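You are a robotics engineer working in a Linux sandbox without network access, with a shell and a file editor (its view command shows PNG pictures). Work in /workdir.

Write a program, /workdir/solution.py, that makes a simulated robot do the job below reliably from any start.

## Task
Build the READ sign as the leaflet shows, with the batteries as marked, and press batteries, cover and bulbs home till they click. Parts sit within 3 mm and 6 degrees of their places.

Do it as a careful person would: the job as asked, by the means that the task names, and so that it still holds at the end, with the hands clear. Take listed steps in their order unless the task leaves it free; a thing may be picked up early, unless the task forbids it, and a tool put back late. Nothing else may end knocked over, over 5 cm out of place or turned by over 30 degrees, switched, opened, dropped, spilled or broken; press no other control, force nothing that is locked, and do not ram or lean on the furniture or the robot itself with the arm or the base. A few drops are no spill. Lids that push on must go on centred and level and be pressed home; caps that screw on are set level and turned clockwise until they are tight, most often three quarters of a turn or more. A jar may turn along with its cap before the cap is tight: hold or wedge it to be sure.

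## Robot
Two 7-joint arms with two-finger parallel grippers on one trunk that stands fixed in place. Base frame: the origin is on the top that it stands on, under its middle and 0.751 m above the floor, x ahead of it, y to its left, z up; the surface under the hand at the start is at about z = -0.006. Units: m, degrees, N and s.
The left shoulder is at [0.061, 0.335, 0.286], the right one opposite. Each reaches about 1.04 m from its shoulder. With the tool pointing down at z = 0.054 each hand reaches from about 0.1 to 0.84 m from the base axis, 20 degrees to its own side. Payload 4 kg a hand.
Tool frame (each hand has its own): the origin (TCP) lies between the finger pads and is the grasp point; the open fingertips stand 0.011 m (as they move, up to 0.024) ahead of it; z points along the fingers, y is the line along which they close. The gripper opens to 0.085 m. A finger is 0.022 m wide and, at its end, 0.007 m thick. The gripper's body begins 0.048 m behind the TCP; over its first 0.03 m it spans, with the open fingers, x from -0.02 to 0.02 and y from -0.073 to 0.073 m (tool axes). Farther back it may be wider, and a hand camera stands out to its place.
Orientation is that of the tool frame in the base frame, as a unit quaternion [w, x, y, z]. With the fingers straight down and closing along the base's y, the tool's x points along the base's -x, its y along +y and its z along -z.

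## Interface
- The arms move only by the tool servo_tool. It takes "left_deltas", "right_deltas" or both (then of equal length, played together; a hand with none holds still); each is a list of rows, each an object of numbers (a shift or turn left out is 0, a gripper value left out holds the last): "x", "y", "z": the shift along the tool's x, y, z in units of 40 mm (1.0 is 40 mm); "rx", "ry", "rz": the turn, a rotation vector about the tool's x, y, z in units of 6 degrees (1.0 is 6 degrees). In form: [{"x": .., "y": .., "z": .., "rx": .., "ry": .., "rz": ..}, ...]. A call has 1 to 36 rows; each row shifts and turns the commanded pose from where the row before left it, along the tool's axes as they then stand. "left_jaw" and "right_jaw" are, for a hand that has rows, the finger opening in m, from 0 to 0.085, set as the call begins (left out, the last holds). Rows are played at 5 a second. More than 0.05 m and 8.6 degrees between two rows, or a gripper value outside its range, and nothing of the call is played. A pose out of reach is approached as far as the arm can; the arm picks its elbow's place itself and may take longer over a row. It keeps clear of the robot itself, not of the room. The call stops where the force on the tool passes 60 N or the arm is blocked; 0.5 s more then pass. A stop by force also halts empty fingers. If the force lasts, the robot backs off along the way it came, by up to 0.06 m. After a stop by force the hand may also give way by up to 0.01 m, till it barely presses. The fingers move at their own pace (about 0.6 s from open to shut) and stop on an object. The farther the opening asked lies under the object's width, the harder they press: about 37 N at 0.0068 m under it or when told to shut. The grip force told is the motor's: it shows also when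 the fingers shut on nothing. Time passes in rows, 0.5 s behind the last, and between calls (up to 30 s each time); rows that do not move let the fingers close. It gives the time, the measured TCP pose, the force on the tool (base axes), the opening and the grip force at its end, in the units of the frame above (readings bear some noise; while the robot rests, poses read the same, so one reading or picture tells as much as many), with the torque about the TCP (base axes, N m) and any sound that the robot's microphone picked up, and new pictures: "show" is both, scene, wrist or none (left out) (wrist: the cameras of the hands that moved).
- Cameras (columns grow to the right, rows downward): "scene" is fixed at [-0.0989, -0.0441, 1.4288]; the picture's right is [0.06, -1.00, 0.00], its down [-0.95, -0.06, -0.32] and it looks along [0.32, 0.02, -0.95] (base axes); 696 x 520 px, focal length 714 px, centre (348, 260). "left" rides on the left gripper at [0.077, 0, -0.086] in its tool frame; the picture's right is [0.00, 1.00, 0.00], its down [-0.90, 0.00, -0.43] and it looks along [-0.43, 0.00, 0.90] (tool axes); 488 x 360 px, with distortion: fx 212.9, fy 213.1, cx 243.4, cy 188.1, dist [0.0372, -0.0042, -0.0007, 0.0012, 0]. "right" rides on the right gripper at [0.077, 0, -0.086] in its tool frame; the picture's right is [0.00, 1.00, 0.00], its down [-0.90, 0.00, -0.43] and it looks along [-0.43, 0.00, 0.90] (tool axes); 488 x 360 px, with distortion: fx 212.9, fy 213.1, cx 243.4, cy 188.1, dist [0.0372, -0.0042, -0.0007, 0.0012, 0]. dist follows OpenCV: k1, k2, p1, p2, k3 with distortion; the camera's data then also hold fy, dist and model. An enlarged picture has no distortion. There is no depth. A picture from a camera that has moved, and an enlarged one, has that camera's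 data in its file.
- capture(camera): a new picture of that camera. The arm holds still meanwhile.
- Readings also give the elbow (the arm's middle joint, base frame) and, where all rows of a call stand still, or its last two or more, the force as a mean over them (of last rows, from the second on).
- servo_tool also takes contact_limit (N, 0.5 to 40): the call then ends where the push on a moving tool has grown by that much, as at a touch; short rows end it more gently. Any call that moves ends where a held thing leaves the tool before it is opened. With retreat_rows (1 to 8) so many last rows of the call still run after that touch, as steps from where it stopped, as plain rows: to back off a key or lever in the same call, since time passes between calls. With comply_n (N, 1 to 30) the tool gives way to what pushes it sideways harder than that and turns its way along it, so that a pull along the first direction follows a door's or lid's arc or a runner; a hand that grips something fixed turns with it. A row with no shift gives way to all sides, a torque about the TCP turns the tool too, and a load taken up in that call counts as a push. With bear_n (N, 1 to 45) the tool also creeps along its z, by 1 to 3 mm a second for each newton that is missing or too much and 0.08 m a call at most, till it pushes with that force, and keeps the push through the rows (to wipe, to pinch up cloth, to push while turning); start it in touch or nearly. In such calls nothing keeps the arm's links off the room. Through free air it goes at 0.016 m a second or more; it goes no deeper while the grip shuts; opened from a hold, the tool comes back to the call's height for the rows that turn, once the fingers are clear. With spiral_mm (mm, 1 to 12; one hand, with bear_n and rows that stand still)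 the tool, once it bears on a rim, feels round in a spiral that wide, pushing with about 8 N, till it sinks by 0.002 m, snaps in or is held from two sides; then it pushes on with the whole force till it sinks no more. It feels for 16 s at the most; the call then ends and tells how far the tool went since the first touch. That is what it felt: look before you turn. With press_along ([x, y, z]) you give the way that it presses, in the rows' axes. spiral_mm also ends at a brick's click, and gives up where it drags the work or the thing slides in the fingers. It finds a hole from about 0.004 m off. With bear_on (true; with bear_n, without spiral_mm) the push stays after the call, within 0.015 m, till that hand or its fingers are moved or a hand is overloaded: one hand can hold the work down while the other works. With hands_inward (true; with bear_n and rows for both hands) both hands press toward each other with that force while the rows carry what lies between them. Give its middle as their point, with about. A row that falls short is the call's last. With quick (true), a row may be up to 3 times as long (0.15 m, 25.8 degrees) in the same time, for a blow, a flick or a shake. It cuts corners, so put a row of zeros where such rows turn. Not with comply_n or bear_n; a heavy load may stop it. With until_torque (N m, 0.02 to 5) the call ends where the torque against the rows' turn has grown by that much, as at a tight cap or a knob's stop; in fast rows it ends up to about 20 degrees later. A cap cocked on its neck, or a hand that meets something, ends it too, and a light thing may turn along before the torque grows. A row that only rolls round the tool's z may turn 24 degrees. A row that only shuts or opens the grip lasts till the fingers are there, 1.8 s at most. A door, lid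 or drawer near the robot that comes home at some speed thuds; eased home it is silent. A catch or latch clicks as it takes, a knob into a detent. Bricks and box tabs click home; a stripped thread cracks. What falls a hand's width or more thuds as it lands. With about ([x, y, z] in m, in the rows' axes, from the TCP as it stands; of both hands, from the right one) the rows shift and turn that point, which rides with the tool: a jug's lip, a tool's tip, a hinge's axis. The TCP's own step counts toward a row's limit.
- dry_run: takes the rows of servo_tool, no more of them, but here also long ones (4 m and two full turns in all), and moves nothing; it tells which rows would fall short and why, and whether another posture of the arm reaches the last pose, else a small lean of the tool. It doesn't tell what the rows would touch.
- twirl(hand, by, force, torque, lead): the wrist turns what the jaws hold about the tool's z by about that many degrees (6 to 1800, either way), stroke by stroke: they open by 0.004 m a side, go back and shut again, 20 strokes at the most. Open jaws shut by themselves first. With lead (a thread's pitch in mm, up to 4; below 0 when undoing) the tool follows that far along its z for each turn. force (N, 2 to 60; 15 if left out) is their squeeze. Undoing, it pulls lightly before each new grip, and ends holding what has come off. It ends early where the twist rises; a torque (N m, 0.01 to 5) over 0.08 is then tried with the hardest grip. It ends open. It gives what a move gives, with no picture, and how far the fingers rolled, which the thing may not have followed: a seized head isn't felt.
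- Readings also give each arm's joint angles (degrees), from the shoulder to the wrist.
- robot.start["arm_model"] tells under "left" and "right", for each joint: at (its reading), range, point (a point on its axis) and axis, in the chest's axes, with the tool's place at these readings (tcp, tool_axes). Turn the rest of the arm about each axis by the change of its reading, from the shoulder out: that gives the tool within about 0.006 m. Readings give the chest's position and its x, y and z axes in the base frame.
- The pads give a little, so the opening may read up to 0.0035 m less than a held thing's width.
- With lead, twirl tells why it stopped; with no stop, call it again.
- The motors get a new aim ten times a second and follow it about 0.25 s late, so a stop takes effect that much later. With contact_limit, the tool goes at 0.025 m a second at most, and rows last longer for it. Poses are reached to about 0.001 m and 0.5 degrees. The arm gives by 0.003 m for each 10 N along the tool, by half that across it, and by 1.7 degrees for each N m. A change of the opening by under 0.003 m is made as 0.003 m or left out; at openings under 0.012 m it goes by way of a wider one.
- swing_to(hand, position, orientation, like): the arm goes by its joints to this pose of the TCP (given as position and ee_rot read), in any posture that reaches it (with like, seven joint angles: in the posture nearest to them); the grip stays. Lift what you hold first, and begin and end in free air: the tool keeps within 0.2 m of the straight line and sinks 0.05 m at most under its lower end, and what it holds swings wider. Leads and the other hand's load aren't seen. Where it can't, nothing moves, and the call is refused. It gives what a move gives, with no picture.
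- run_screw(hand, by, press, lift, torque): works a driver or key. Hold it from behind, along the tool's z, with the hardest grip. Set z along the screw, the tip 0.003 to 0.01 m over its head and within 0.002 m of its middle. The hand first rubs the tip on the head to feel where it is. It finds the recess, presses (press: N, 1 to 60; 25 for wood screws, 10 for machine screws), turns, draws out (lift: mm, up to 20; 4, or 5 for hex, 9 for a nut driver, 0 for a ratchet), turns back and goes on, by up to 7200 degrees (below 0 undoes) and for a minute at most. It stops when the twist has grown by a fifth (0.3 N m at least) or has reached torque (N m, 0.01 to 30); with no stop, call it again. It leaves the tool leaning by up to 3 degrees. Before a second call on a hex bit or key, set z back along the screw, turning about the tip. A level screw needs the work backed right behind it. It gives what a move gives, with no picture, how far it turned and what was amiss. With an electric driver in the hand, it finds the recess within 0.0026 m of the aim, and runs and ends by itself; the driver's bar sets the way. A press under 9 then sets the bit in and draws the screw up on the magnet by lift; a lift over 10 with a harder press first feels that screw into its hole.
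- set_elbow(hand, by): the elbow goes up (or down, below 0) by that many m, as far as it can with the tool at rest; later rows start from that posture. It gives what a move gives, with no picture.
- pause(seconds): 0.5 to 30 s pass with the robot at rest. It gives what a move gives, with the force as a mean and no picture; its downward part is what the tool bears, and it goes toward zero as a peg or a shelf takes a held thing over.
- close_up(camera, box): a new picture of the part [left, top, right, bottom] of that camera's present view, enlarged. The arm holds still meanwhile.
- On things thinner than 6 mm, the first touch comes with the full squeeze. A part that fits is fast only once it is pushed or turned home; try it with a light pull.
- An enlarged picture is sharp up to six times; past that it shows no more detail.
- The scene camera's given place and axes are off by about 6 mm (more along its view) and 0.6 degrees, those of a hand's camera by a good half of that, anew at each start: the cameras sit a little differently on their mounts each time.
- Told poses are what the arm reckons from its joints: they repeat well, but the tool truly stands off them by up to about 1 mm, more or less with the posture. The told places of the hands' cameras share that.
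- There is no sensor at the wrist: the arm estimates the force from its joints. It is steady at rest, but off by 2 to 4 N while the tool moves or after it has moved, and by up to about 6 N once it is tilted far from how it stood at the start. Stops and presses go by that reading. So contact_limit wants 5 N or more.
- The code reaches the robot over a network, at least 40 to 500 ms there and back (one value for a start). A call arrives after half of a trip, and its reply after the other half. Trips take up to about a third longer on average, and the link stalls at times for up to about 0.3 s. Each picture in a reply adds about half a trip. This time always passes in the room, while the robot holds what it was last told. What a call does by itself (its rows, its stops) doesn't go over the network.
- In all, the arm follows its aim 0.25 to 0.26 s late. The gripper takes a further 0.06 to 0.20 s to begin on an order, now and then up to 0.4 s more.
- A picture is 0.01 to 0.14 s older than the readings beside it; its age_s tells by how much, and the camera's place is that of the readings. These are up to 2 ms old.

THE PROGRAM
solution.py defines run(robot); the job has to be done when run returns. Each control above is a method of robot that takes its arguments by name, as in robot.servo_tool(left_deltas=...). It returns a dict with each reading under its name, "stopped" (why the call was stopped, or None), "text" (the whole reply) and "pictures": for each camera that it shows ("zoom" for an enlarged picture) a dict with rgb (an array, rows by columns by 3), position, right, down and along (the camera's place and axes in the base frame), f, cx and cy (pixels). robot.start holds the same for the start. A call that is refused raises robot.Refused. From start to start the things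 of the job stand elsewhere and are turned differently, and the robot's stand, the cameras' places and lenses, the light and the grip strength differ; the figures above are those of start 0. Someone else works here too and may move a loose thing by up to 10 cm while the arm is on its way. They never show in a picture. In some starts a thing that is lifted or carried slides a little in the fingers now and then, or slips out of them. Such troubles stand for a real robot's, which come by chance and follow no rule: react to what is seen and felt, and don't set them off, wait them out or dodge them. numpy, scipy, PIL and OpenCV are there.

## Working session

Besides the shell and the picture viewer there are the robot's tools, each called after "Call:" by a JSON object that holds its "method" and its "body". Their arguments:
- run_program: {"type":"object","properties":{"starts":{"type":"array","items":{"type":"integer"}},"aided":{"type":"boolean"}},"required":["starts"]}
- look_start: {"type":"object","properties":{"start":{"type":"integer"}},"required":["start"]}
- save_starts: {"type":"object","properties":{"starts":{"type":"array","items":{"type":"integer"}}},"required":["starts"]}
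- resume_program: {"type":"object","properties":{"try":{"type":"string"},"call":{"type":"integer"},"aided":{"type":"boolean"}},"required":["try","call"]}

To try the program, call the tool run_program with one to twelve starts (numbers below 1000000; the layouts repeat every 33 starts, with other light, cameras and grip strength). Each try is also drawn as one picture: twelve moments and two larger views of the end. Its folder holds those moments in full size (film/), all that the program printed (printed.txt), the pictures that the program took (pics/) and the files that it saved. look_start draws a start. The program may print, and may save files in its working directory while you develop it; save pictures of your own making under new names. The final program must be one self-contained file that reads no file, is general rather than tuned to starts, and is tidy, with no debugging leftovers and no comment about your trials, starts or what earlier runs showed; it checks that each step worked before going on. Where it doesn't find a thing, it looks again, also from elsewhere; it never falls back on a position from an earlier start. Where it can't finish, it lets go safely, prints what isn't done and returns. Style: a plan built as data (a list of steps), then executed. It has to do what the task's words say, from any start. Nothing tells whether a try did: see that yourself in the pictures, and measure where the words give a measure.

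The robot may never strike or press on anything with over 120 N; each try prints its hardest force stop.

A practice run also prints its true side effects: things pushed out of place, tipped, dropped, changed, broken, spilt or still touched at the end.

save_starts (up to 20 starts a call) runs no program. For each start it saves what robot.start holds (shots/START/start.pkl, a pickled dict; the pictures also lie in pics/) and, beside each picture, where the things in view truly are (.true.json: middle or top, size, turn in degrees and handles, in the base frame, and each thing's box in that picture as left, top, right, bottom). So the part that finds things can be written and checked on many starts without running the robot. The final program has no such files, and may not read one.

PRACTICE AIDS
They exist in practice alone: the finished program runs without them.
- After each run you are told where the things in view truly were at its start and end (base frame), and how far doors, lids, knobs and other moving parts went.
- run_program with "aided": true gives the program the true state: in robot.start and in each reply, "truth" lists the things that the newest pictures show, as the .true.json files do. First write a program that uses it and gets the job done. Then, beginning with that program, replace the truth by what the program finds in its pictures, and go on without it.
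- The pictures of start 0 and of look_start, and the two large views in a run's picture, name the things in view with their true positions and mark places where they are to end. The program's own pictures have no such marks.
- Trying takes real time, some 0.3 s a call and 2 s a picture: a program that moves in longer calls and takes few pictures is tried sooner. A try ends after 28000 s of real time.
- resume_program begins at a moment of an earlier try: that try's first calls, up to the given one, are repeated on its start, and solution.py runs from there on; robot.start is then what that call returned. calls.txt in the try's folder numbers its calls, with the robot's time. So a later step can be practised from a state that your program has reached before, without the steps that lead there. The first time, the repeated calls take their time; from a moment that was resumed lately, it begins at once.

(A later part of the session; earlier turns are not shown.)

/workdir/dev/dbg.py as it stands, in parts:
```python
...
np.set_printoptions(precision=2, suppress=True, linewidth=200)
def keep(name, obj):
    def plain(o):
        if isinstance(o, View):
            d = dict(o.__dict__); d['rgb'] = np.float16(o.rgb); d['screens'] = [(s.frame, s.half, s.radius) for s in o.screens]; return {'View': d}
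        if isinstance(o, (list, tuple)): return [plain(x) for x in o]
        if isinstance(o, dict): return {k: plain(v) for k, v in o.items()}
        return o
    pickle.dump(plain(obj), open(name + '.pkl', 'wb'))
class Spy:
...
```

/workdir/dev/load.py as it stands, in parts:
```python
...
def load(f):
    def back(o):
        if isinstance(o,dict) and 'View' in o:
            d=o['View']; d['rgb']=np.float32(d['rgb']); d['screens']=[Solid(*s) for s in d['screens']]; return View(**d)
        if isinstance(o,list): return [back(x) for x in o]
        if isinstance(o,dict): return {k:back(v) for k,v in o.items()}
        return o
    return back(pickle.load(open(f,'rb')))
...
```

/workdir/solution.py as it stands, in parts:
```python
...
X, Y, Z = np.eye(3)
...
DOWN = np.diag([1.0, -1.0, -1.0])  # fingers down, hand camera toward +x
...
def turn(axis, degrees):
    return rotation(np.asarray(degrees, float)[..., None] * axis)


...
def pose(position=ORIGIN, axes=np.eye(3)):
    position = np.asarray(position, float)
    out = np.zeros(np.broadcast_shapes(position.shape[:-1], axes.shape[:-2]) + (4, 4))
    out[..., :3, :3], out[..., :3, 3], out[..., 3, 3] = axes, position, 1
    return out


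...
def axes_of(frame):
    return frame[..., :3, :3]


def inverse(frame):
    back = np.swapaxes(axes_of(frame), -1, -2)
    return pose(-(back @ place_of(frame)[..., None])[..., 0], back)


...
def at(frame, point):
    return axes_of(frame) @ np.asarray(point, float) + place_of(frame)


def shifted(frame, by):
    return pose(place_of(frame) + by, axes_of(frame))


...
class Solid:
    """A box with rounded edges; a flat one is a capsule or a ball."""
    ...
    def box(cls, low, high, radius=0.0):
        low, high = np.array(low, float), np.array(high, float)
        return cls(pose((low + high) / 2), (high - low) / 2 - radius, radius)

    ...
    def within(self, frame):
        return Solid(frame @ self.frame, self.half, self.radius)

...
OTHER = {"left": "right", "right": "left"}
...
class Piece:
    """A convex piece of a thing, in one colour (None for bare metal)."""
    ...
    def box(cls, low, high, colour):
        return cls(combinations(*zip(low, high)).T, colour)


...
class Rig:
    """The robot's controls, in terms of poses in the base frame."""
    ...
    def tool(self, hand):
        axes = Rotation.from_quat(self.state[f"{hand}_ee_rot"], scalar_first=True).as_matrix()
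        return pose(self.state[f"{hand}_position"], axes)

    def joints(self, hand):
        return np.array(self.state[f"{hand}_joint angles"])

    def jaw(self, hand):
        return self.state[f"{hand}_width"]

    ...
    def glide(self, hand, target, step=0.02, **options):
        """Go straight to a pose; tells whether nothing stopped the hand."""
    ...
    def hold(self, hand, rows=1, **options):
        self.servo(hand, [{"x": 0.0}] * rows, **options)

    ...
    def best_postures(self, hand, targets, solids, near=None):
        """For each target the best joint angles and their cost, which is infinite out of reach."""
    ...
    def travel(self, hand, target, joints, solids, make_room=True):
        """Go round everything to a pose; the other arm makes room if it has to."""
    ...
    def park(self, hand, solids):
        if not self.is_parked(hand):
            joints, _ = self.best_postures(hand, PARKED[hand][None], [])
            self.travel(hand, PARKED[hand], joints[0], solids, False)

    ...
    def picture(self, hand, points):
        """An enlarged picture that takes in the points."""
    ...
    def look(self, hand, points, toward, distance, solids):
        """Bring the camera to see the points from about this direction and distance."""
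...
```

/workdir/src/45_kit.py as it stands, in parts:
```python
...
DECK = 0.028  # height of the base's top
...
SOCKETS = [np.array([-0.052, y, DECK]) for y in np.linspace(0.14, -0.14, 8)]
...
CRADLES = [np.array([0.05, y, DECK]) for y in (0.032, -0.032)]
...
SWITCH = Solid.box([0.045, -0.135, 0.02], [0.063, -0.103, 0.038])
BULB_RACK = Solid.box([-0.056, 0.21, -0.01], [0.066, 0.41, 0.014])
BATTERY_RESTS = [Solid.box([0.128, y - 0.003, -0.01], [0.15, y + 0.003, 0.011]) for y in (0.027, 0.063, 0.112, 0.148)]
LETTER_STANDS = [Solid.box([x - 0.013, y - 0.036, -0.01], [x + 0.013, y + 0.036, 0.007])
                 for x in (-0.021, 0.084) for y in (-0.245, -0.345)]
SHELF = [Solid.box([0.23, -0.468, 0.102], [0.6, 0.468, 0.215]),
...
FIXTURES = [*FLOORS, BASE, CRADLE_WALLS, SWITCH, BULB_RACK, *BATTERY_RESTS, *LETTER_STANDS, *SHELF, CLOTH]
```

View /tmp/a.png

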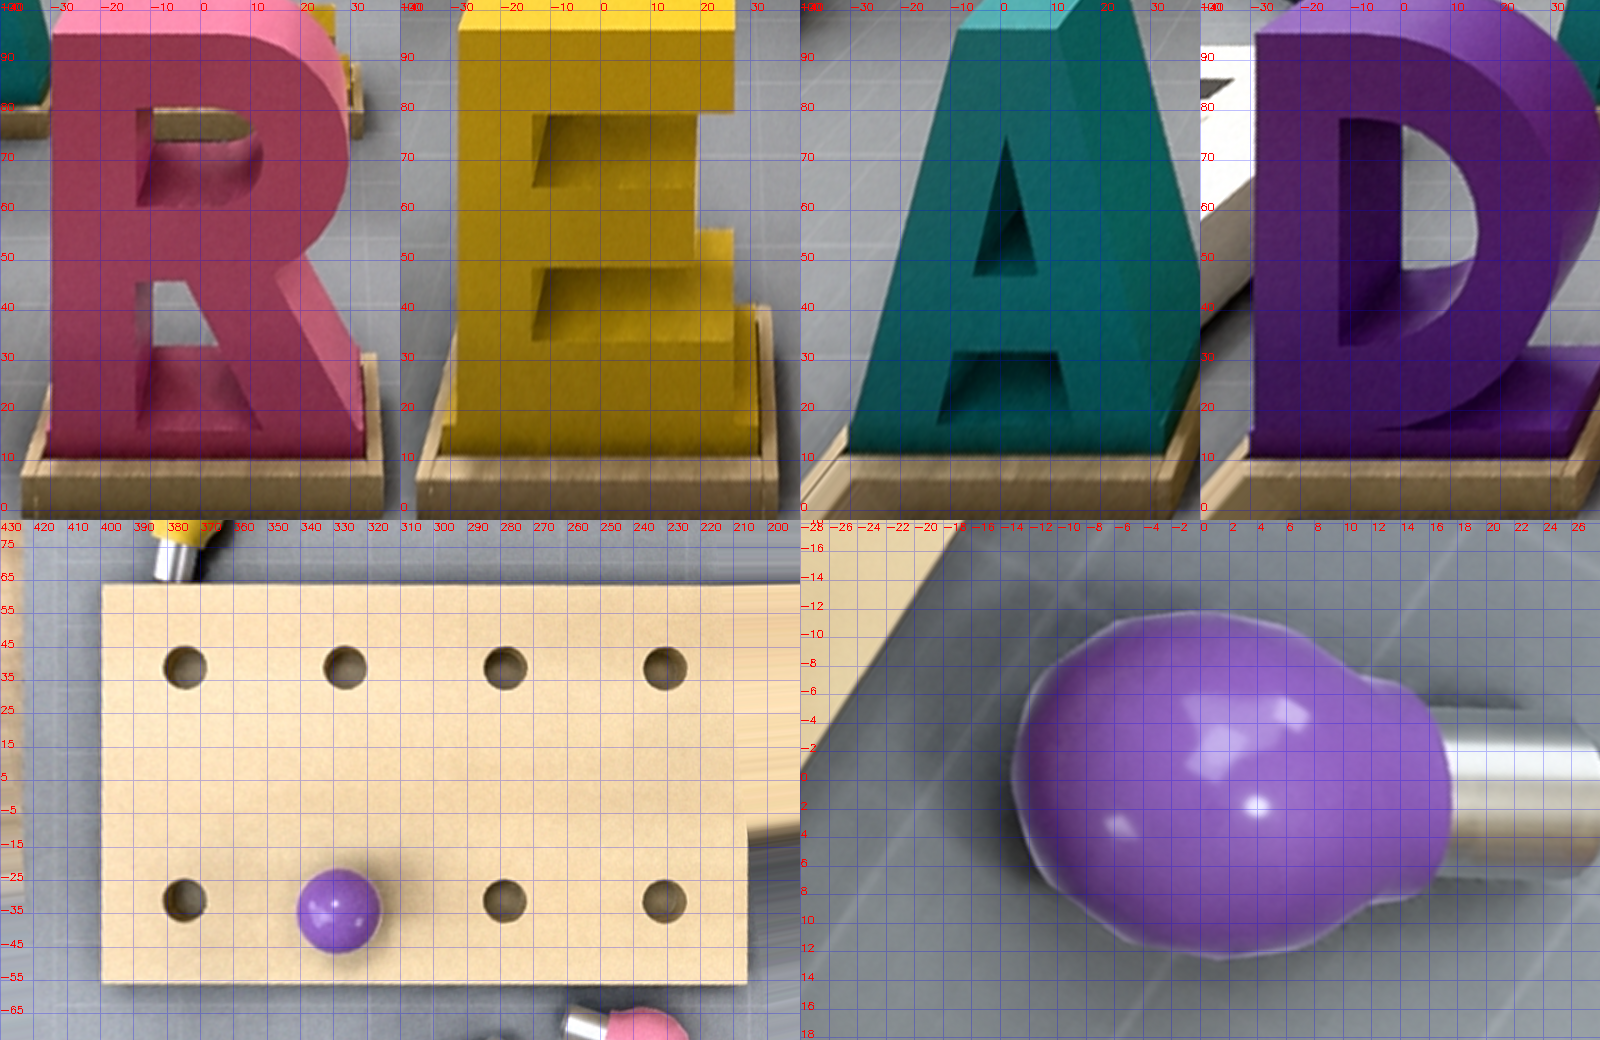

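```bash
cd /workdir; python3 - <<'E'
s=open('src/45_kit.py').read()
s=s.replace("Solid.box([-0.056, 0.21, -0.01], [0.066, 0.41, 0.014])","Solid.box([-0.0555, 0.2155, -0.01], [0.065, 0.41, 0.013])")
s=s.replace("[x + 0.013, y + 0.036, 0.007])\n                 for x in (-0.021, 0.084)","[x + 0.013, y + 0.036, 0.008])\n                 for x in (-0.02, 0.085)")
open('src/45_kit.py','w').write(s)
s=open('dev/dbg.py').read()
s=s.replace("def keep(name","_LOG = open('log.txt', 'w')\ndef log(*a): print(*a, file=_LOG, flush=True)\ndef keep(name").replace("print('   ","log('   ")
open('dev/dbg.py','w').write(s)
import pickle,numpy as np
S,E=pickle.load(open('dev/cal007.pkl','rb'))[28]
open('/tmp/c28.py','w').write('SIGN=np.array(%r)\nERR={h:np.array(e) for h,e in %r.items()}\n'%(S.tolist(),{h:e.tolist() for h,e in E.items()}))
E
cat src/*.py dev/dbg.py /tmp/c28.py > solution.py; cat >> solution.py <<'E'
def run(robot):
    robot=Spy(robot); rig=Rig(robot); sign=SIGN; rig.mount_error=ERR
    solids=[s.within(sign) for s in FIXTURES+[Solid.box([-0.03,-0.38,0],[0.095,-0.21,0.095])]]
    views={}
    def go(h,T):
        q,c=rig.best_postures(h,T[None],solids); log('cost',c); rig.travel(h,T,q[0],solids)
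    def truth(name):
        r=robot.capture(camera='scene')
        for t in r['truth']:
            if t['name']==name: log('TRUTH',name,at(inverse(sign),t['centre'])*1e3,t['yaw'],t['tilt'])
    def job(name,h,pick,place,jaw,w,lift,hover,toward,press):
        log(name)
        rig.hold(h,jaw=jaw); go(h,shifted(pick,0.05*Z)); rig.glide(h,pick,contact_limit=8); rig.hold(h,2,jaw=0); rig.glide(h,shifted(pick,lift*Z))
        go(h,shifted(place,lift*Z)); rig.glide(h,shifted(place,hover*Z),0.01)
        P=at(shifted(place,hover*Z),[0,0,0.02]); P[2]=0.045; box=Piece.box(P-w,P+w,None).points
        try: rig.look(OTHER[h],P[None],np.array(toward),0.3,solids+rig.arms[h].solids(rig.joints(h)))
        except Setback as e: log(e)
        views[name]=[rig.picture(h,box),rig.picture(OTHER[h],box)]
        rig.glide(h,shifted(place,-0.002*Z),0.002,contact_limit=6); log(robot.last['text'][-300:] if name=='rechargeable battery' else '')
        rig.hold(h,3)
        if press:
            for n in (10,20,30,45):
                rig.hold(h,6,bear_n=n,press_along=(-Z@axes_of(place)).tolist())
                if 'click' in robot.last['text']: log([l for l in robot.last['text'].split('\n') if 'click' in l]); break
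            rig.hold(h,4,bear_n=2,press_along=(-Z@axes_of(place)).tolist())
        rig.hold(h,1,jaw=rig.jaw(h)+0.006); rig.glide(h,shifted(rig.tool(h),0.06*Z)); truth(name)
    rig.park('left',solids)
    job('rechargeable battery','right',pose([0.387,-0.107,0.0268],turn(Z,87)@DOWN),sign@pose(CRADLES[0]+0.0258*Z,turn(Z,-90)@DOWN),0.022,0.025,0.07,0.017,[-0.6,1,1],True)
    job('battery cover','right',pose([0.432,-0.275,0.031],turn(Z,-22)@DOWN),sign@pose([0.05,0,DECK+0.03],turn(Z,90)@DOWN),0.045,0.06,0.07,0.022,[-0.6,1,1],True)
    job('pink letter','right',sign@pose([-0.02,-0.345,0.094],turn(Z,-90)@DOWN),sign@pose([0,0.12,0.094+0.014],turn(Z,-90)@DOWN),0.035,0.05,0.12,0.02,[-0.6,1,1],False)
    rig.park('right',solids+[Solid.box([-0.01,0.08,0],[0.01,0.16,0.11]).within(sign)]); solids.append(Solid.box([-0.01,0.08,0],[0.01,0.16,0.11]).within(sign))
    job('yellow bulb','left',pose([0.327,0.073,0.030+0.016],turn(Z,-135)@DOWN),sign@pose(SOCKETS[4]+(0.014+0.016)*Z,turn(Z,-180)@DOWN),0.035,0.025,0.06,0.017,[-0.4,-1,0.7],True)
    keep('views',views)
E
```

```text
(no output)
```

Call:
{"method": "run_program", "body": {"starts": [28], "aided": true}}

```text
start 28: the program crashed; ended at 66 s after 26 calls; force stops 0; side effects: none; picture: runs/008_start28/film.png
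truly, at the start (base frame, m): teal letter middle [0.356, -0.405, 0.048], turned -92.0 degrees; yellow letter middle [0.353, -0.505, 0.048], turned -92.0 degrees; purple letter middle [0.251, -0.401, 0.048], turned -92.0 degrees; pink letter middle [0.248, -0.501, 0.048], turned -92.0 degrees; rechargeable battery middle [0.423, 0.037, 0.008], turned 32.0 degrees; rechargeable battery middle [0.387, -0.107, 0.007], turned 87.0 degrees; battery cover middle [0.432, -0.275, 0.011], turned 158.0 degrees; pink bulb middle [0.448, 0.087, 0.01], turned 134.0 degrees; pink bulb middle [0.372, 0.2, 0.01], turned -173.0 degrees; yellow bulb middle [0.392, 0.257, 0.01], turned -63.0 degrees; yellow bulb middle [0.327, 0.073, 0.023], turned -92.0 degrees; teal bulb middle [0.411, 0.094, 0.01], turned 47.0 degrees; teal bulb middle [0.44, 0.161, 0.01], turned 166.0 degrees; purple bulb middle [0.177, 0.244, 0.003], turned 175.0 degrees; purple bulb middle [0.141, 0.155, 0.003], turned 60.0 degrees; wing nut middle [0.546, -0.206, 0.135], turned -92.0 degrees
truly, at the end (base frame, m): teal letter middle [0.356, -0.405, 0.048], turned -92.0 degrees; yellow letter middle [0.353, -0.505, 0.048], turned -92.0 degrees; purple letter middle [0.251, -0.401, 0.048], turned -92.0 degrees; pink letter middle [0.248, -0.501, 0.048], turned -92.0 degrees; rechargeable battery middle [0.424, 0.037, 0.008], turned 32.0 degrees; rechargeable battery middle [0.331, -0.127, 0.035], turned -92.0 degrees; battery cover middle [0.432, -0.275, 0.011], turned 158.0 degrees; pink bulb middle [0.448, 0.087, 0.01], turned 134.0 degrees; pink bulb middle [0.372, 0.2, 0.01], turned -173.0 degrees; yellow bulb middle [0.392, 0.257, 0.01], turned -63.0 degrees; yellow bulb middle [0.328, 0.073, 0.023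], turned -92.0 degrees; teal bulb middle [0.411, 0.094, 0.01], turned 47.0 degrees; teal bulb middle [0.44, 0.161, 0.01], turned 166.0 degrees; purple bulb middle [0.177, 0.244, 0.003], turned 175.0 degrees; purple bulb middle [0.141, 0.155, 0.003], turned 60.0 degrees; sign base middle [0.28, -0.157, 0.02], turned -92.0 degrees
Traceback (most recent call last):
  File "solution.py", line 884, in run
    job('battery cover','right',pose([0.432,-0.275,0.031],turn(Z,-22)@DOWN),sign@pose([0.05,0,DECK+0.03],turn(Z,90)@DOWN),0.045,0.06,0.07,0.022,[-0.6,1,1],True)
    ~~~^^^^^^^^^^^^^^^^^^^^^^^^^^^^^^^^^^^^^^^^^^^^^^^^^^^^^^^^^^^^^^^^^^^^^^^^^^^^^^^^^^^^^^^^^^^^^^^^^^^^^^^^^^^^^^^^^^^^^^^^^^^^^^^^^^^^^^^^^^^^^^^^^^^^^^^^^
  File "solution.py", line 868, in job
    rig.hold(h,jaw=jaw); go(h,shifted(pick,0.05*Z)); rig.glide(h,pick,contact_limit=8); rig.hold(h,2,jaw=0); rig.glide(h,shifted(pick,lift*Z))
                         ~~^^^^^^^^^^^^^^^^^^^^^^^^
  File "solution.py", line 861, in go
    q,c=rig.best_postures(h,T[None],solids); log('cost',c); rig.travel(h,T,q[0],solids)
                                                            ~~~~~~~~~~^^^^^^^^^^^^^^^^^
  File "solution.py", line 652, in travel
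    return self.travel(hand, target, joints, solids, False)
           ~~~~~~~~~~~^^^^^^^^^^^^^^^^^^^^^^^^^^^^^^^^^^^^^
  File "solution.py", line 650, in travel
    raise Setback(f"no clear way for the {hand} arm")
<run_path>.Setback: no clear way for the right arm
```

```bash
cd /workdir; grep -v -E "^cost|swing" runs/008_start28/log.txt | cut -c1-260
```

```text
rechargeable battery
   #2 servo r t6 [ 411.3 -354.8  275.2] F[0.2, 0.1, 0.1] w22.0 {'right_jaw': 0.022}  
   #5 servo r t19 [ 386.8 -106.8   26.4] F[-0.1, -0.8, 0.2] w22.0 {'contact_limit': 8}  
   #6 servo r t20 [ 386.7 -106.9   26.3] F[-0.4, -1.0, 0.0] w13.7 {'right_jaw': 0.0}  
   #7 servo r t22 [ 387.1 -106.5   97.4] F[-0.4, -0.4, -0.5] w13.7   
   #9 servo r t33 [ 330.6 -126.5   70.8] F[-0.7, -0.6, 0.5] w13.7   
   #14 servo r t44 [ 330.8 -125.7   58.9] F[-1.2, 0.6, -0.3] w13.7 {'contact_limit': 6} stopped in row 9 (right hand): the force on the tool changed by as much as was asked; the commanded pose now lies on the row's line, as far along as the tool got {'stopped 
out the tool's z of: [120.0, -360.0]
chest position: [0.0, -0.0001, 0.286]
chest axes: [[1.0, 0.0, 0.0], [0.0, 1.0, 0.0], [0.0, 0.0, 1.0]]
stopped in row 9 (right hand): the force on the tool changed by as much as was asked; the commanded pose now lies on the row's line, as far along as the tool got
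   #15 servo r t45 [ 330.8 -125.8   58.9] F[-1.7, 2.5, -2.2] w13.7   
   #16 servo r t47 [ 330.5 -125.8   54.6] F[-3.3, 1.7, 8.4] w13.7 {'bear_n': 10}  {'heard': 'snap'}
   #17 servo r t49 [ 330.5 -125.8   54.5] F[-5.3, 0.2, 19.9] w13.7 {'bear_n': 20}  
   #18 servo r t51 [ 330.8 -125.8   52.7] F[-6.6, -1.1, 28.7] w13.7 {'bear_n': 30}  
   #19 servo r t52 [ 330.9 -125.7   52.6] F[-8.8, -3.1, 44.7] w13.7 {'bear_n': 45}  
   #20 servo r t54 [ 330.9 -125.7   52.6] F[-2.0, 2.6, 2.1] w13.7 {'bear_n': 2}  
   #21 servo r t55 [ 331.3 -126.5   52.5] F[-0.8, -0.3, 2.4] w19.1 {'right_jaw': 0.0197}  
   #22 servo r t56 [ 330.8 -127.8  112.2] F[-0.6, 0.3, -0.5] w19.1   
TRUTH rechargeable battery [137.42 198.52   7.67] 32.0 1
TRUTH rechargeable battery [50.16 31.39 34.67] -92.0 11
battery cover
   #24 servo r t58 [ 330.9 -127.8  111.9] F[-0.6, 0.4, -0.3] w45.4 {'right_jaw': 0.045}  
```

```bash
cd /workdir && ls -la . src dev runs && cat src/10_geometry.py src/20_arm.py
```

```text
.:
total 76
drwxr-xr-x  8 agent agent  4096 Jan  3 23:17 .
drwxr-xr-x 22 root  root   4096 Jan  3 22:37 ..
drwxr-xr-x  2 agent agent  4096 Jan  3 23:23 dev
drwxr-xr-x  2 agent agent  4096 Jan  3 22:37 pics
drwxr-xr-x 10 agent agent  4096 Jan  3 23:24 runs
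drwxr-xr-x 35 agent agent  4096 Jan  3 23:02 shots
-rw-r--r--  1 agent agent 43446 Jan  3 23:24 solution.py
drwxr-xr-x  2 agent agent  4096 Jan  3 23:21 src
drwxr-xr-x  3 agent agent  4096 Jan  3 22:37 start0

dev:
total 124
drwxr-xr-x 2 agent agent  4096 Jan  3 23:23 .
drwxr-xr-x 8 agent agent  4096 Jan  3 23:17 ..
-rw-r--r-- 1 agent agent 80410 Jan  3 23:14 allt.pkl
-rw-r--r-- 1 agent agent  3817 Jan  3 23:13 cal0.py
-rw-r--r-- 1 agent agent  1711 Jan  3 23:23 cal007.pkl
-rw-r--r-- 1 agent agent  1833 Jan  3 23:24 dbg.py
-rw-r--r-- 1 agent agent  2419 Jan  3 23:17 exp_lib.py
-rw-r--r-- 1 agent agent  2234 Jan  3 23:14 frames.pkl
-rw-r--r-- 1 agent agent  2292 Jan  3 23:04 lib0.py
-rw-r--r-- 1 agent agent  2359 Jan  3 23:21 load.py
-rw-r--r-- 1 agent agent   568 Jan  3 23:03 mont.py
-rw-r--r-- 1 agent agent   624 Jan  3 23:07 pm.py

runs:
total 40
drwxr-xr-x 10 agent agent 4096 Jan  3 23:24 .
drwxr-xr-x  8 agent agent 4096 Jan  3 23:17 ..
drwxr-xr-x  3 agent agent 4096 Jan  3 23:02 003_start2
drwxr-xr-x  4 agent agent 4096 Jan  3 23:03 004_start0
drwxr-xr-x  4 agent agent 4096 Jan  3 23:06 005_start0
drwxr-xr-x  4 agent agent 4096 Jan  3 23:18 006_start0
drwxr-xr-x  4 agent agent 4096 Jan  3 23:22 007_start11
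drwxr-xr-x  4 agent agent 4096 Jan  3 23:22 007_start2
drwxr-xr-x  4 agent agent 4096 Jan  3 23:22 007_start28
drwxr-xr-x  4 agent agent 4096 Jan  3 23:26 008_start28

src:
total 56
drwxr-xr-x 2 agent agent  4096 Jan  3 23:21 .
drwxr-xr-x 8 agent agent  4096 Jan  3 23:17 ..
-rw-r--r-- 1 agent agent  5066 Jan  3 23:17 10_geometry.py
-rw-r--r-- 1 agent agent  7213 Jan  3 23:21 20_arm.py
-rw-r--r-- 1 agent agent  7253 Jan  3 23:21 40_vision.py
-rw-r--r-- 1 agent agent  2194 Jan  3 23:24 45_kit.py
-rw-r--r-- 1 agent agent 11770 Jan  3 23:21 50_rig.py
-rw-r--r-- 1 agent agent  4650 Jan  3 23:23 60_bench.py
"""Builds the READ sign: batteries, cover, letters and bulbs, in the leaflet's order.

Lengths are in m, angles in degrees, forces in N. A pose is a 4 x 4 matrix; most
functions also take stacks of poses.
"""
import itertools
from dataclasses import dataclass, field

import cv2
import numpy as np
from scipy import ndimage
from scipy.optimize import least_squares
from scipy.spatial.transform import Rotation

# ---------------------------------------------------------------- geometry

X, Y, Z = np.eye(3)
ORIGIN = np.zeros(3)
DOWN = np.diag([1.0, -1.0, -1.0])  # fingers down, hand camera toward +x


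def norm(v):
    return np.linalg.norm(v, axis=-1)


def unit(v):
    return v / np.maximum(norm(v), 1e-12)[..., None]


def dot(a, b):
    return np.sum(a * b, axis=-1)


def heading(v):
    return np.degrees(np.arctan2(v[..., 1], v[..., 0]))


def angle_between(a, b):
    return np.degrees(np.arccos(np.clip(dot(unit(a), unit(b)), -1, 1)))


def rotation(vector):
    """Rotation matrices of rotation vectors."""
    vector = np.asarray(vector, float)
    flat = Rotation.from_rotvec(vector.reshape(-1, 3), degrees=True).as_matrix()
    return flat.reshape(vector.shape + (3,))


def rotation_vector(matrix):
    return Rotation.from_matrix(matrix).as_rotvec(degrees=True)


def turn(axis, degrees):
    return rotation(np.asarray(degrees, float)[..., None] * axis)


def shortest_turn(a, b):
    """The least rotation that takes direction a to direction b."""
    return turn(unit(np.cross(a, b)), angle_between(a, b))


def pose(position=ORIGIN, axes=np.eye(3)):
    position = np.asarray(position, float)
    out = np.zeros(np.broadcast_shapes(position.shape[:-1], axes.shape[:-2]) + (4, 4))
    out[..., :3, :3], out[..., :3, 3], out[..., 3, 3] = axes, position, 1
    return out


def place_of(frame):
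    return frame[..., :3, 3]


def axes_of(frame):
    return frame[..., :3, :3]


def inverse(frame):
    back = np.swapaxes(axes_of(frame), -1, -2)
    return pose(-(back @ place_of(frame)[..., None])[..., 0], back)


def apply(frame, points):
    """Points (n, 3) given in a frame, as seen from outside it."""
    return points @ np.swapaxes(axes_of(frame), -1, -2) + place_of(frame)[..., None, :]


def at(frame, point):
    return axes_of(frame) @ np.asarray(point, float) + place_of(frame)


def shifted(frame, by):
    return pose(place_of(frame) + by, axes_of(frame))


def nudged(frame, change):
    """A frame moved by a shift and a rotation vector along its own axes."""
    return frame @ pose(change[:3], rotation(change[3:6]))


def gap(a, b):
    """Distance and angle between two poses."""
    step = inverse(a) @ b
    return norm(place_of(step)), norm(rotation_vector(axes_of(step)))


def combinations(*choices):
    """One column for each list of choices, with a row for each way to combine them."""
    return np.array(list(itertools.product(*choices)), float).T


@dataclass
class Solid:
    """A box with rounded edges; a flat one is a capsule or a ball."""
    frame: np.ndarray
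    half: np.ndarray
    radius: float = 0.0

    @classmethod
    def box(cls, low, high, radius=0.0):
        low, high = np.array(low, float), np.array(high, float)
        return cls(pose((low + high) / 2), (high - low) / 2 - radius, radius)

    @classmethod
    def rod(cls, a, b, radius):
        a, b = np.array(a, float), np.array(b, float)
        return cls(pose((a + b) / 2, shortest_turn(Z, b - a)), Z * norm(b - a) / 2, radius)

    def within(self, frame):
        return Solid(frame @ self.frame, self.half, self.radius)

    def distance(self, points):
        out = np.abs((points - place_of(self.frame)) @ axes_of(self.frame)) - self.half
        return norm(np.maximum(out, 0)) + np.minimum(out.max(-1), 0) - self.radius


def balls_in(low, high, radius):
    """Rows of (x, y, z, radius) that fill a box."""
    spans = []
    for a, b in zip(np.minimum(low, high) + radius, np.maximum(low, high) - radius):
        count = int(np.ceil((b - a) / (1.7 * radius) - 1e-6)) + 1
        spans.append(np.linspace(a, b, count) if count > 1 else [(a + b) / 2])
    return combinations(*spans, [radius]).T


def moved_balls(frame, balls):
    centres = apply(frame, balls[:, :3])
    return np.concatenate([centres, np.broadcast_to(balls[:, 3:], centres.shape[:-1] + (1,))], -1)


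def clearances(balls, solids, cap=0.06):
    """How far each ball is from the nearest solid, up to cap."""
    flat = balls.reshape(-1, 4)
    room = np.full(len(flat), cap)
    columns = np.ascontiguousarray(flat.T)
    for solid in solids:
        reach = np.abs(axes_of(solid.frame)) @ solid.half + solid.radius + cap
        near = np.ones(len(flat), bool)
        for column, middle, span in zip(columns, place_of(solid.frame), reach):
            near &= np.abs(column - middle) < span + columns[3]
        close = flat[near]
        room[near] = np.minimum(room[near], solid.distance(close[:, :3]) - close[:, 3])
    return room.reshape(balls.shape[:-1])


def clearance(balls, solids, cap=0.06):
    return clearances(balls, solids, cap).min(-1)


# ---------------------------------------------------------------- the robot's build

HANDS = ("left", "right")
OTHER = {"left": "right", "right": "left"}
WIDEST_JAW = 0.085
CAMERA_MAST = [Solid.rod([0, 0, 0.1], [-0.24, 0, 1.0], 0.025),
               Solid.box([-0.12, -0.03, 0.06], [0.085, 0.03, 0.125]),
               Solid.box([-0.065, -0.065, -0.05], [0.065, 0.065, 0.08], 0.03)]


def fingertip(jaw):
    """How far the fingertips stand ahead of the TCP at this opening."""
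    return np.sqrt(0.0571 ** 2 - (jaw / 2 - 0.0052) ** 2) - 0.0324


def finger_balls(jaw):
    """The two pads and their backs, in the tool frame."""
    inner, tip = jaw / 2, fingertip(jaw)
    one = np.vstack([
        balls_in([-0.0113, inner, tip - 0.003], [0.0113, inner + 0.0075, tip + 0.0003], 0.0019),
        balls_in([-0.011, inner, tip - 0.037], [0.011, inner + 0.0075, tip - 0.002], 0.00375),
        balls_in([-0.0075, inner + 0.005, tip - 0.04], [0.0075, inner + 0.0142, tip - 0.004], 0.0046)])
    return np.vstack([one, one * [1, -1, 1, 1]])


def gripper_balls(jaw):
    """Knuckles, palm, cameras and wrist, in the tool frame."""
    inner, tip = jaw / 2, fingertip(jaw)
    link = np.linspace([0.006, inner + 0.025, tip - 0.05, 0.009],
                       [0.006, min(0.061, 0.052 + inner / 2), -0.062 - 0.55 * inner, 0.01], 5)
    one = np.vstack([
        balls_in([-0.02, inner, tip - 0.051], [0.02, inner + 0.016, tip - 0.036], 0.008),
        balls_in([-0.02, 0.6 * inner, tip - 0.07], [0.02, 0.6 * inner + 0.02, tip - 0.05], 0.01),
        link, link * [-1, 1, 1, 1]])
    return np.vstack([
        one, one * [1, -1, 1, 1],
        balls_in([-0.021, -0.044, -0.11], [0.021, 0.044, -0.048], 0.021),
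        balls_in([-0.058, -0.02, -0.121], [-0.03, 0.02, -0.079], 0.012),
        balls_in([0.03, -0.048, -0.172], [0.083, 0.048, -0.138], 0.017),
        balls_in([-0.042, -0.042, -0.3], [0.042, 0.042, -0.085], 0.042),
        [[0.081, 0, -0.099, 0.021], [0.052, 0, -0.115, 0.012]]])


def hand_balls(jaw):
    return np.vstack([finger_balls(jaw), gripper_balls(jaw)])


def finger_solids(jaw):
    """What of a hand can hide things from a camera, in the tool frame."""
    inner, tip = jaw / 2, fingertip(jaw)
    one = [Solid.box([-0.011, inner, tip - 0.038], [0.011, inner + 0.0075, tip]),
           Solid.box([-0.0075, inner, tip - 0.04], [0.0075, inner + 0.014, tip - 0.004]),
           Solid.box([-0.02, inner, tip - 0.1], [0.02, inner + 0.034, tip - 0.037], 0.006),
           Solid.rod([0, inner + 0.025, tip - 0.052], [0, 0.057, -0.062 - 0.55 * inner], 0.014)]
    return one + [solid.within(pose(axes=turn(Z, 180))) for solid in one]


class Arm:
    """Kinematics of one arm, in the base frame."""

    def __init__(self, model, chest):
        self.known = np.array(model["at"])
        self.limits = np.array(model["range"]).T
        self.points = apply(chest, np.array(model["point"]))
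        self.axes = unit(np.array(model["axis"]) @ axes_of(chest).T)
        self.tool = chest @ pose(model["tcp"], rotation(rotation_vector(np.array(model["tool_axes"]).T)))
        points, axes, tool = self.forward(np.zeros(7))
        self.shoulder = np.r_[points[0, :2], points[1, 2]]
        self.lengths = np.diff([points[1, 2], points[3, 2], points[5, 2], tool[2, 3]])
        self.signs = np.sign(axes.sum(-1))
        self.upright_axes = axes_of(tool)

    def forward(self, joints):
        """Each joint's place and axis, and the tool's pose."""
        chain, points, axes = pose(np.zeros(joints.shape[:-1] + (3,))), [], []
        for i, (point, axis) in enumerate(zip(self.points, self.axes)):
            points.append(at(chain, point))
            axes.append(axes_of(chain) @ axis)
            swing = turn(axis, joints[..., i] - self.known[i])
            chain = chain @ pose(point - swing @ point, swing)
        return np.stack(points, -2), np.stack(axes, -2), chain @ self.tool

    def follow(self, joints, target, steps=4):
        """The joint angles near the given ones that reach the target, and whether they do."""
        for step in range(steps + 1):
            points, axes, tool = self.forward(joints)
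            twist = np.cross(axes_of(tool), axes_of(target), axis=-2).sum(-1) / 2
            miss = np.concatenate([place_of(target) - place_of(tool), 0.3 * twist], -1)
            if step < steps:
                slope = np.concatenate([np.cross(axes, place_of(tool)[..., None, :] - points), 0.3 * axes], -1)
                damped = np.swapaxes(slope, -1, -2) @ slope + 1e-4 * np.eye(6)
                joints = joints + np.degrees(slope @ np.linalg.solve(damped, miss[..., None]))[..., 0]
        return joints, norm(miss) < 0.001

    def postures(self, targets, swivels):
        """Joint angles (target, swivel, 7) with the elbow swung so far from its highest place."""
        upper, fore, hand = self.lengths
        targets = targets[:, None]
        reach = place_of(targets) - hand * targets[..., :3, 2] - self.shoulder
        span, out = np.clip(norm(reach), 0.15, upper + fore - 0.002), unit(reach)
        hinge = (turn(out, swivels) @ unit(np.cross(Z, out))[..., None])[..., 0]
        lift = np.degrees(np.arccos((upper ** 2 + span ** 2 - fore ** 2) / (2 * upper * span)))
        bend = np.degrees(np.arccos((span ** 2 - upper ** 2 - fore ** 2) / (2 * upper * fore)))
        along = (turn(hinge, -lift) @ out[..., None])[..., 0]
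        shoulder = np.stack([np.cross(hinge, along), hinge, along], -1)
        wrist = np.swapaxes(shoulder @ turn(Y, bend), -1, -2) @ axes_of(targets) @ self.upright_axes.T
        joints = np.stack([*self.ball_joint(shoulder), bend + 0 * swivels, *self.ball_joint(wrist)], -1)
        twisted = np.abs(joints[..., 2]) > 90
        joints[twisted, :3] = (joints[twisted, :3] * [1, -1, 1] + [0, 180, 0]) % 360 - 180
        return self.follow(joints * self.signs, targets, 2)

    @staticmethod
    def ball_joint(axes):
        return heading(axes[..., 2]), angle_between(axes[..., 2], Z), heading(axes[..., 2, :] * [-1, 1, 1])

    def slack(self, joints):
        """How far each joint is from its nearer limit."""
        return np.minimum(joints - self.limits[0], self.limits[1] - joints)

    def link_balls(self, points):
        """The elbow and the forearm."""
        shares = np.linspace(0, 1, 7)[:, None]
        centres = points[..., 3:4, :] * (1 - shares) + points[..., 5:6, :] * shares
        return np.concatenate([centres, np.full(centres.shape[:-1] + (1,), 0.056)], -1)

    def foot(self):
        x, y, z = self.shoulder
        return [Solid.rod([x, y, 0], [x, y, 0.15], 0.049), Solid.rod([x, y, 0.22], [x, y, z], 0.068),
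                Solid.box([x - 0.056, y - 0.056, -0.02], [x + 0.056, y + 0.056, 0.003])]

    def solids(self, joints):
        """The arm and its hand without the fingers."""
        points, _, tool = self.forward(joints)
        return [Solid.rod(points[1], points[3], 0.062), Solid.rod(points[3], points[5], 0.056),
                Solid.rod(points[5], at(tool, -0.12 * Z), 0.045),
                Solid.box([-0.06, -0.05, -0.175], [0.1, 0.05, -0.075], 0.02).within(tool),
                Solid.box([-0.02, -0.043, -0.1], [0.02, 0.043, -0.048], 0.015).within(tool)]
```

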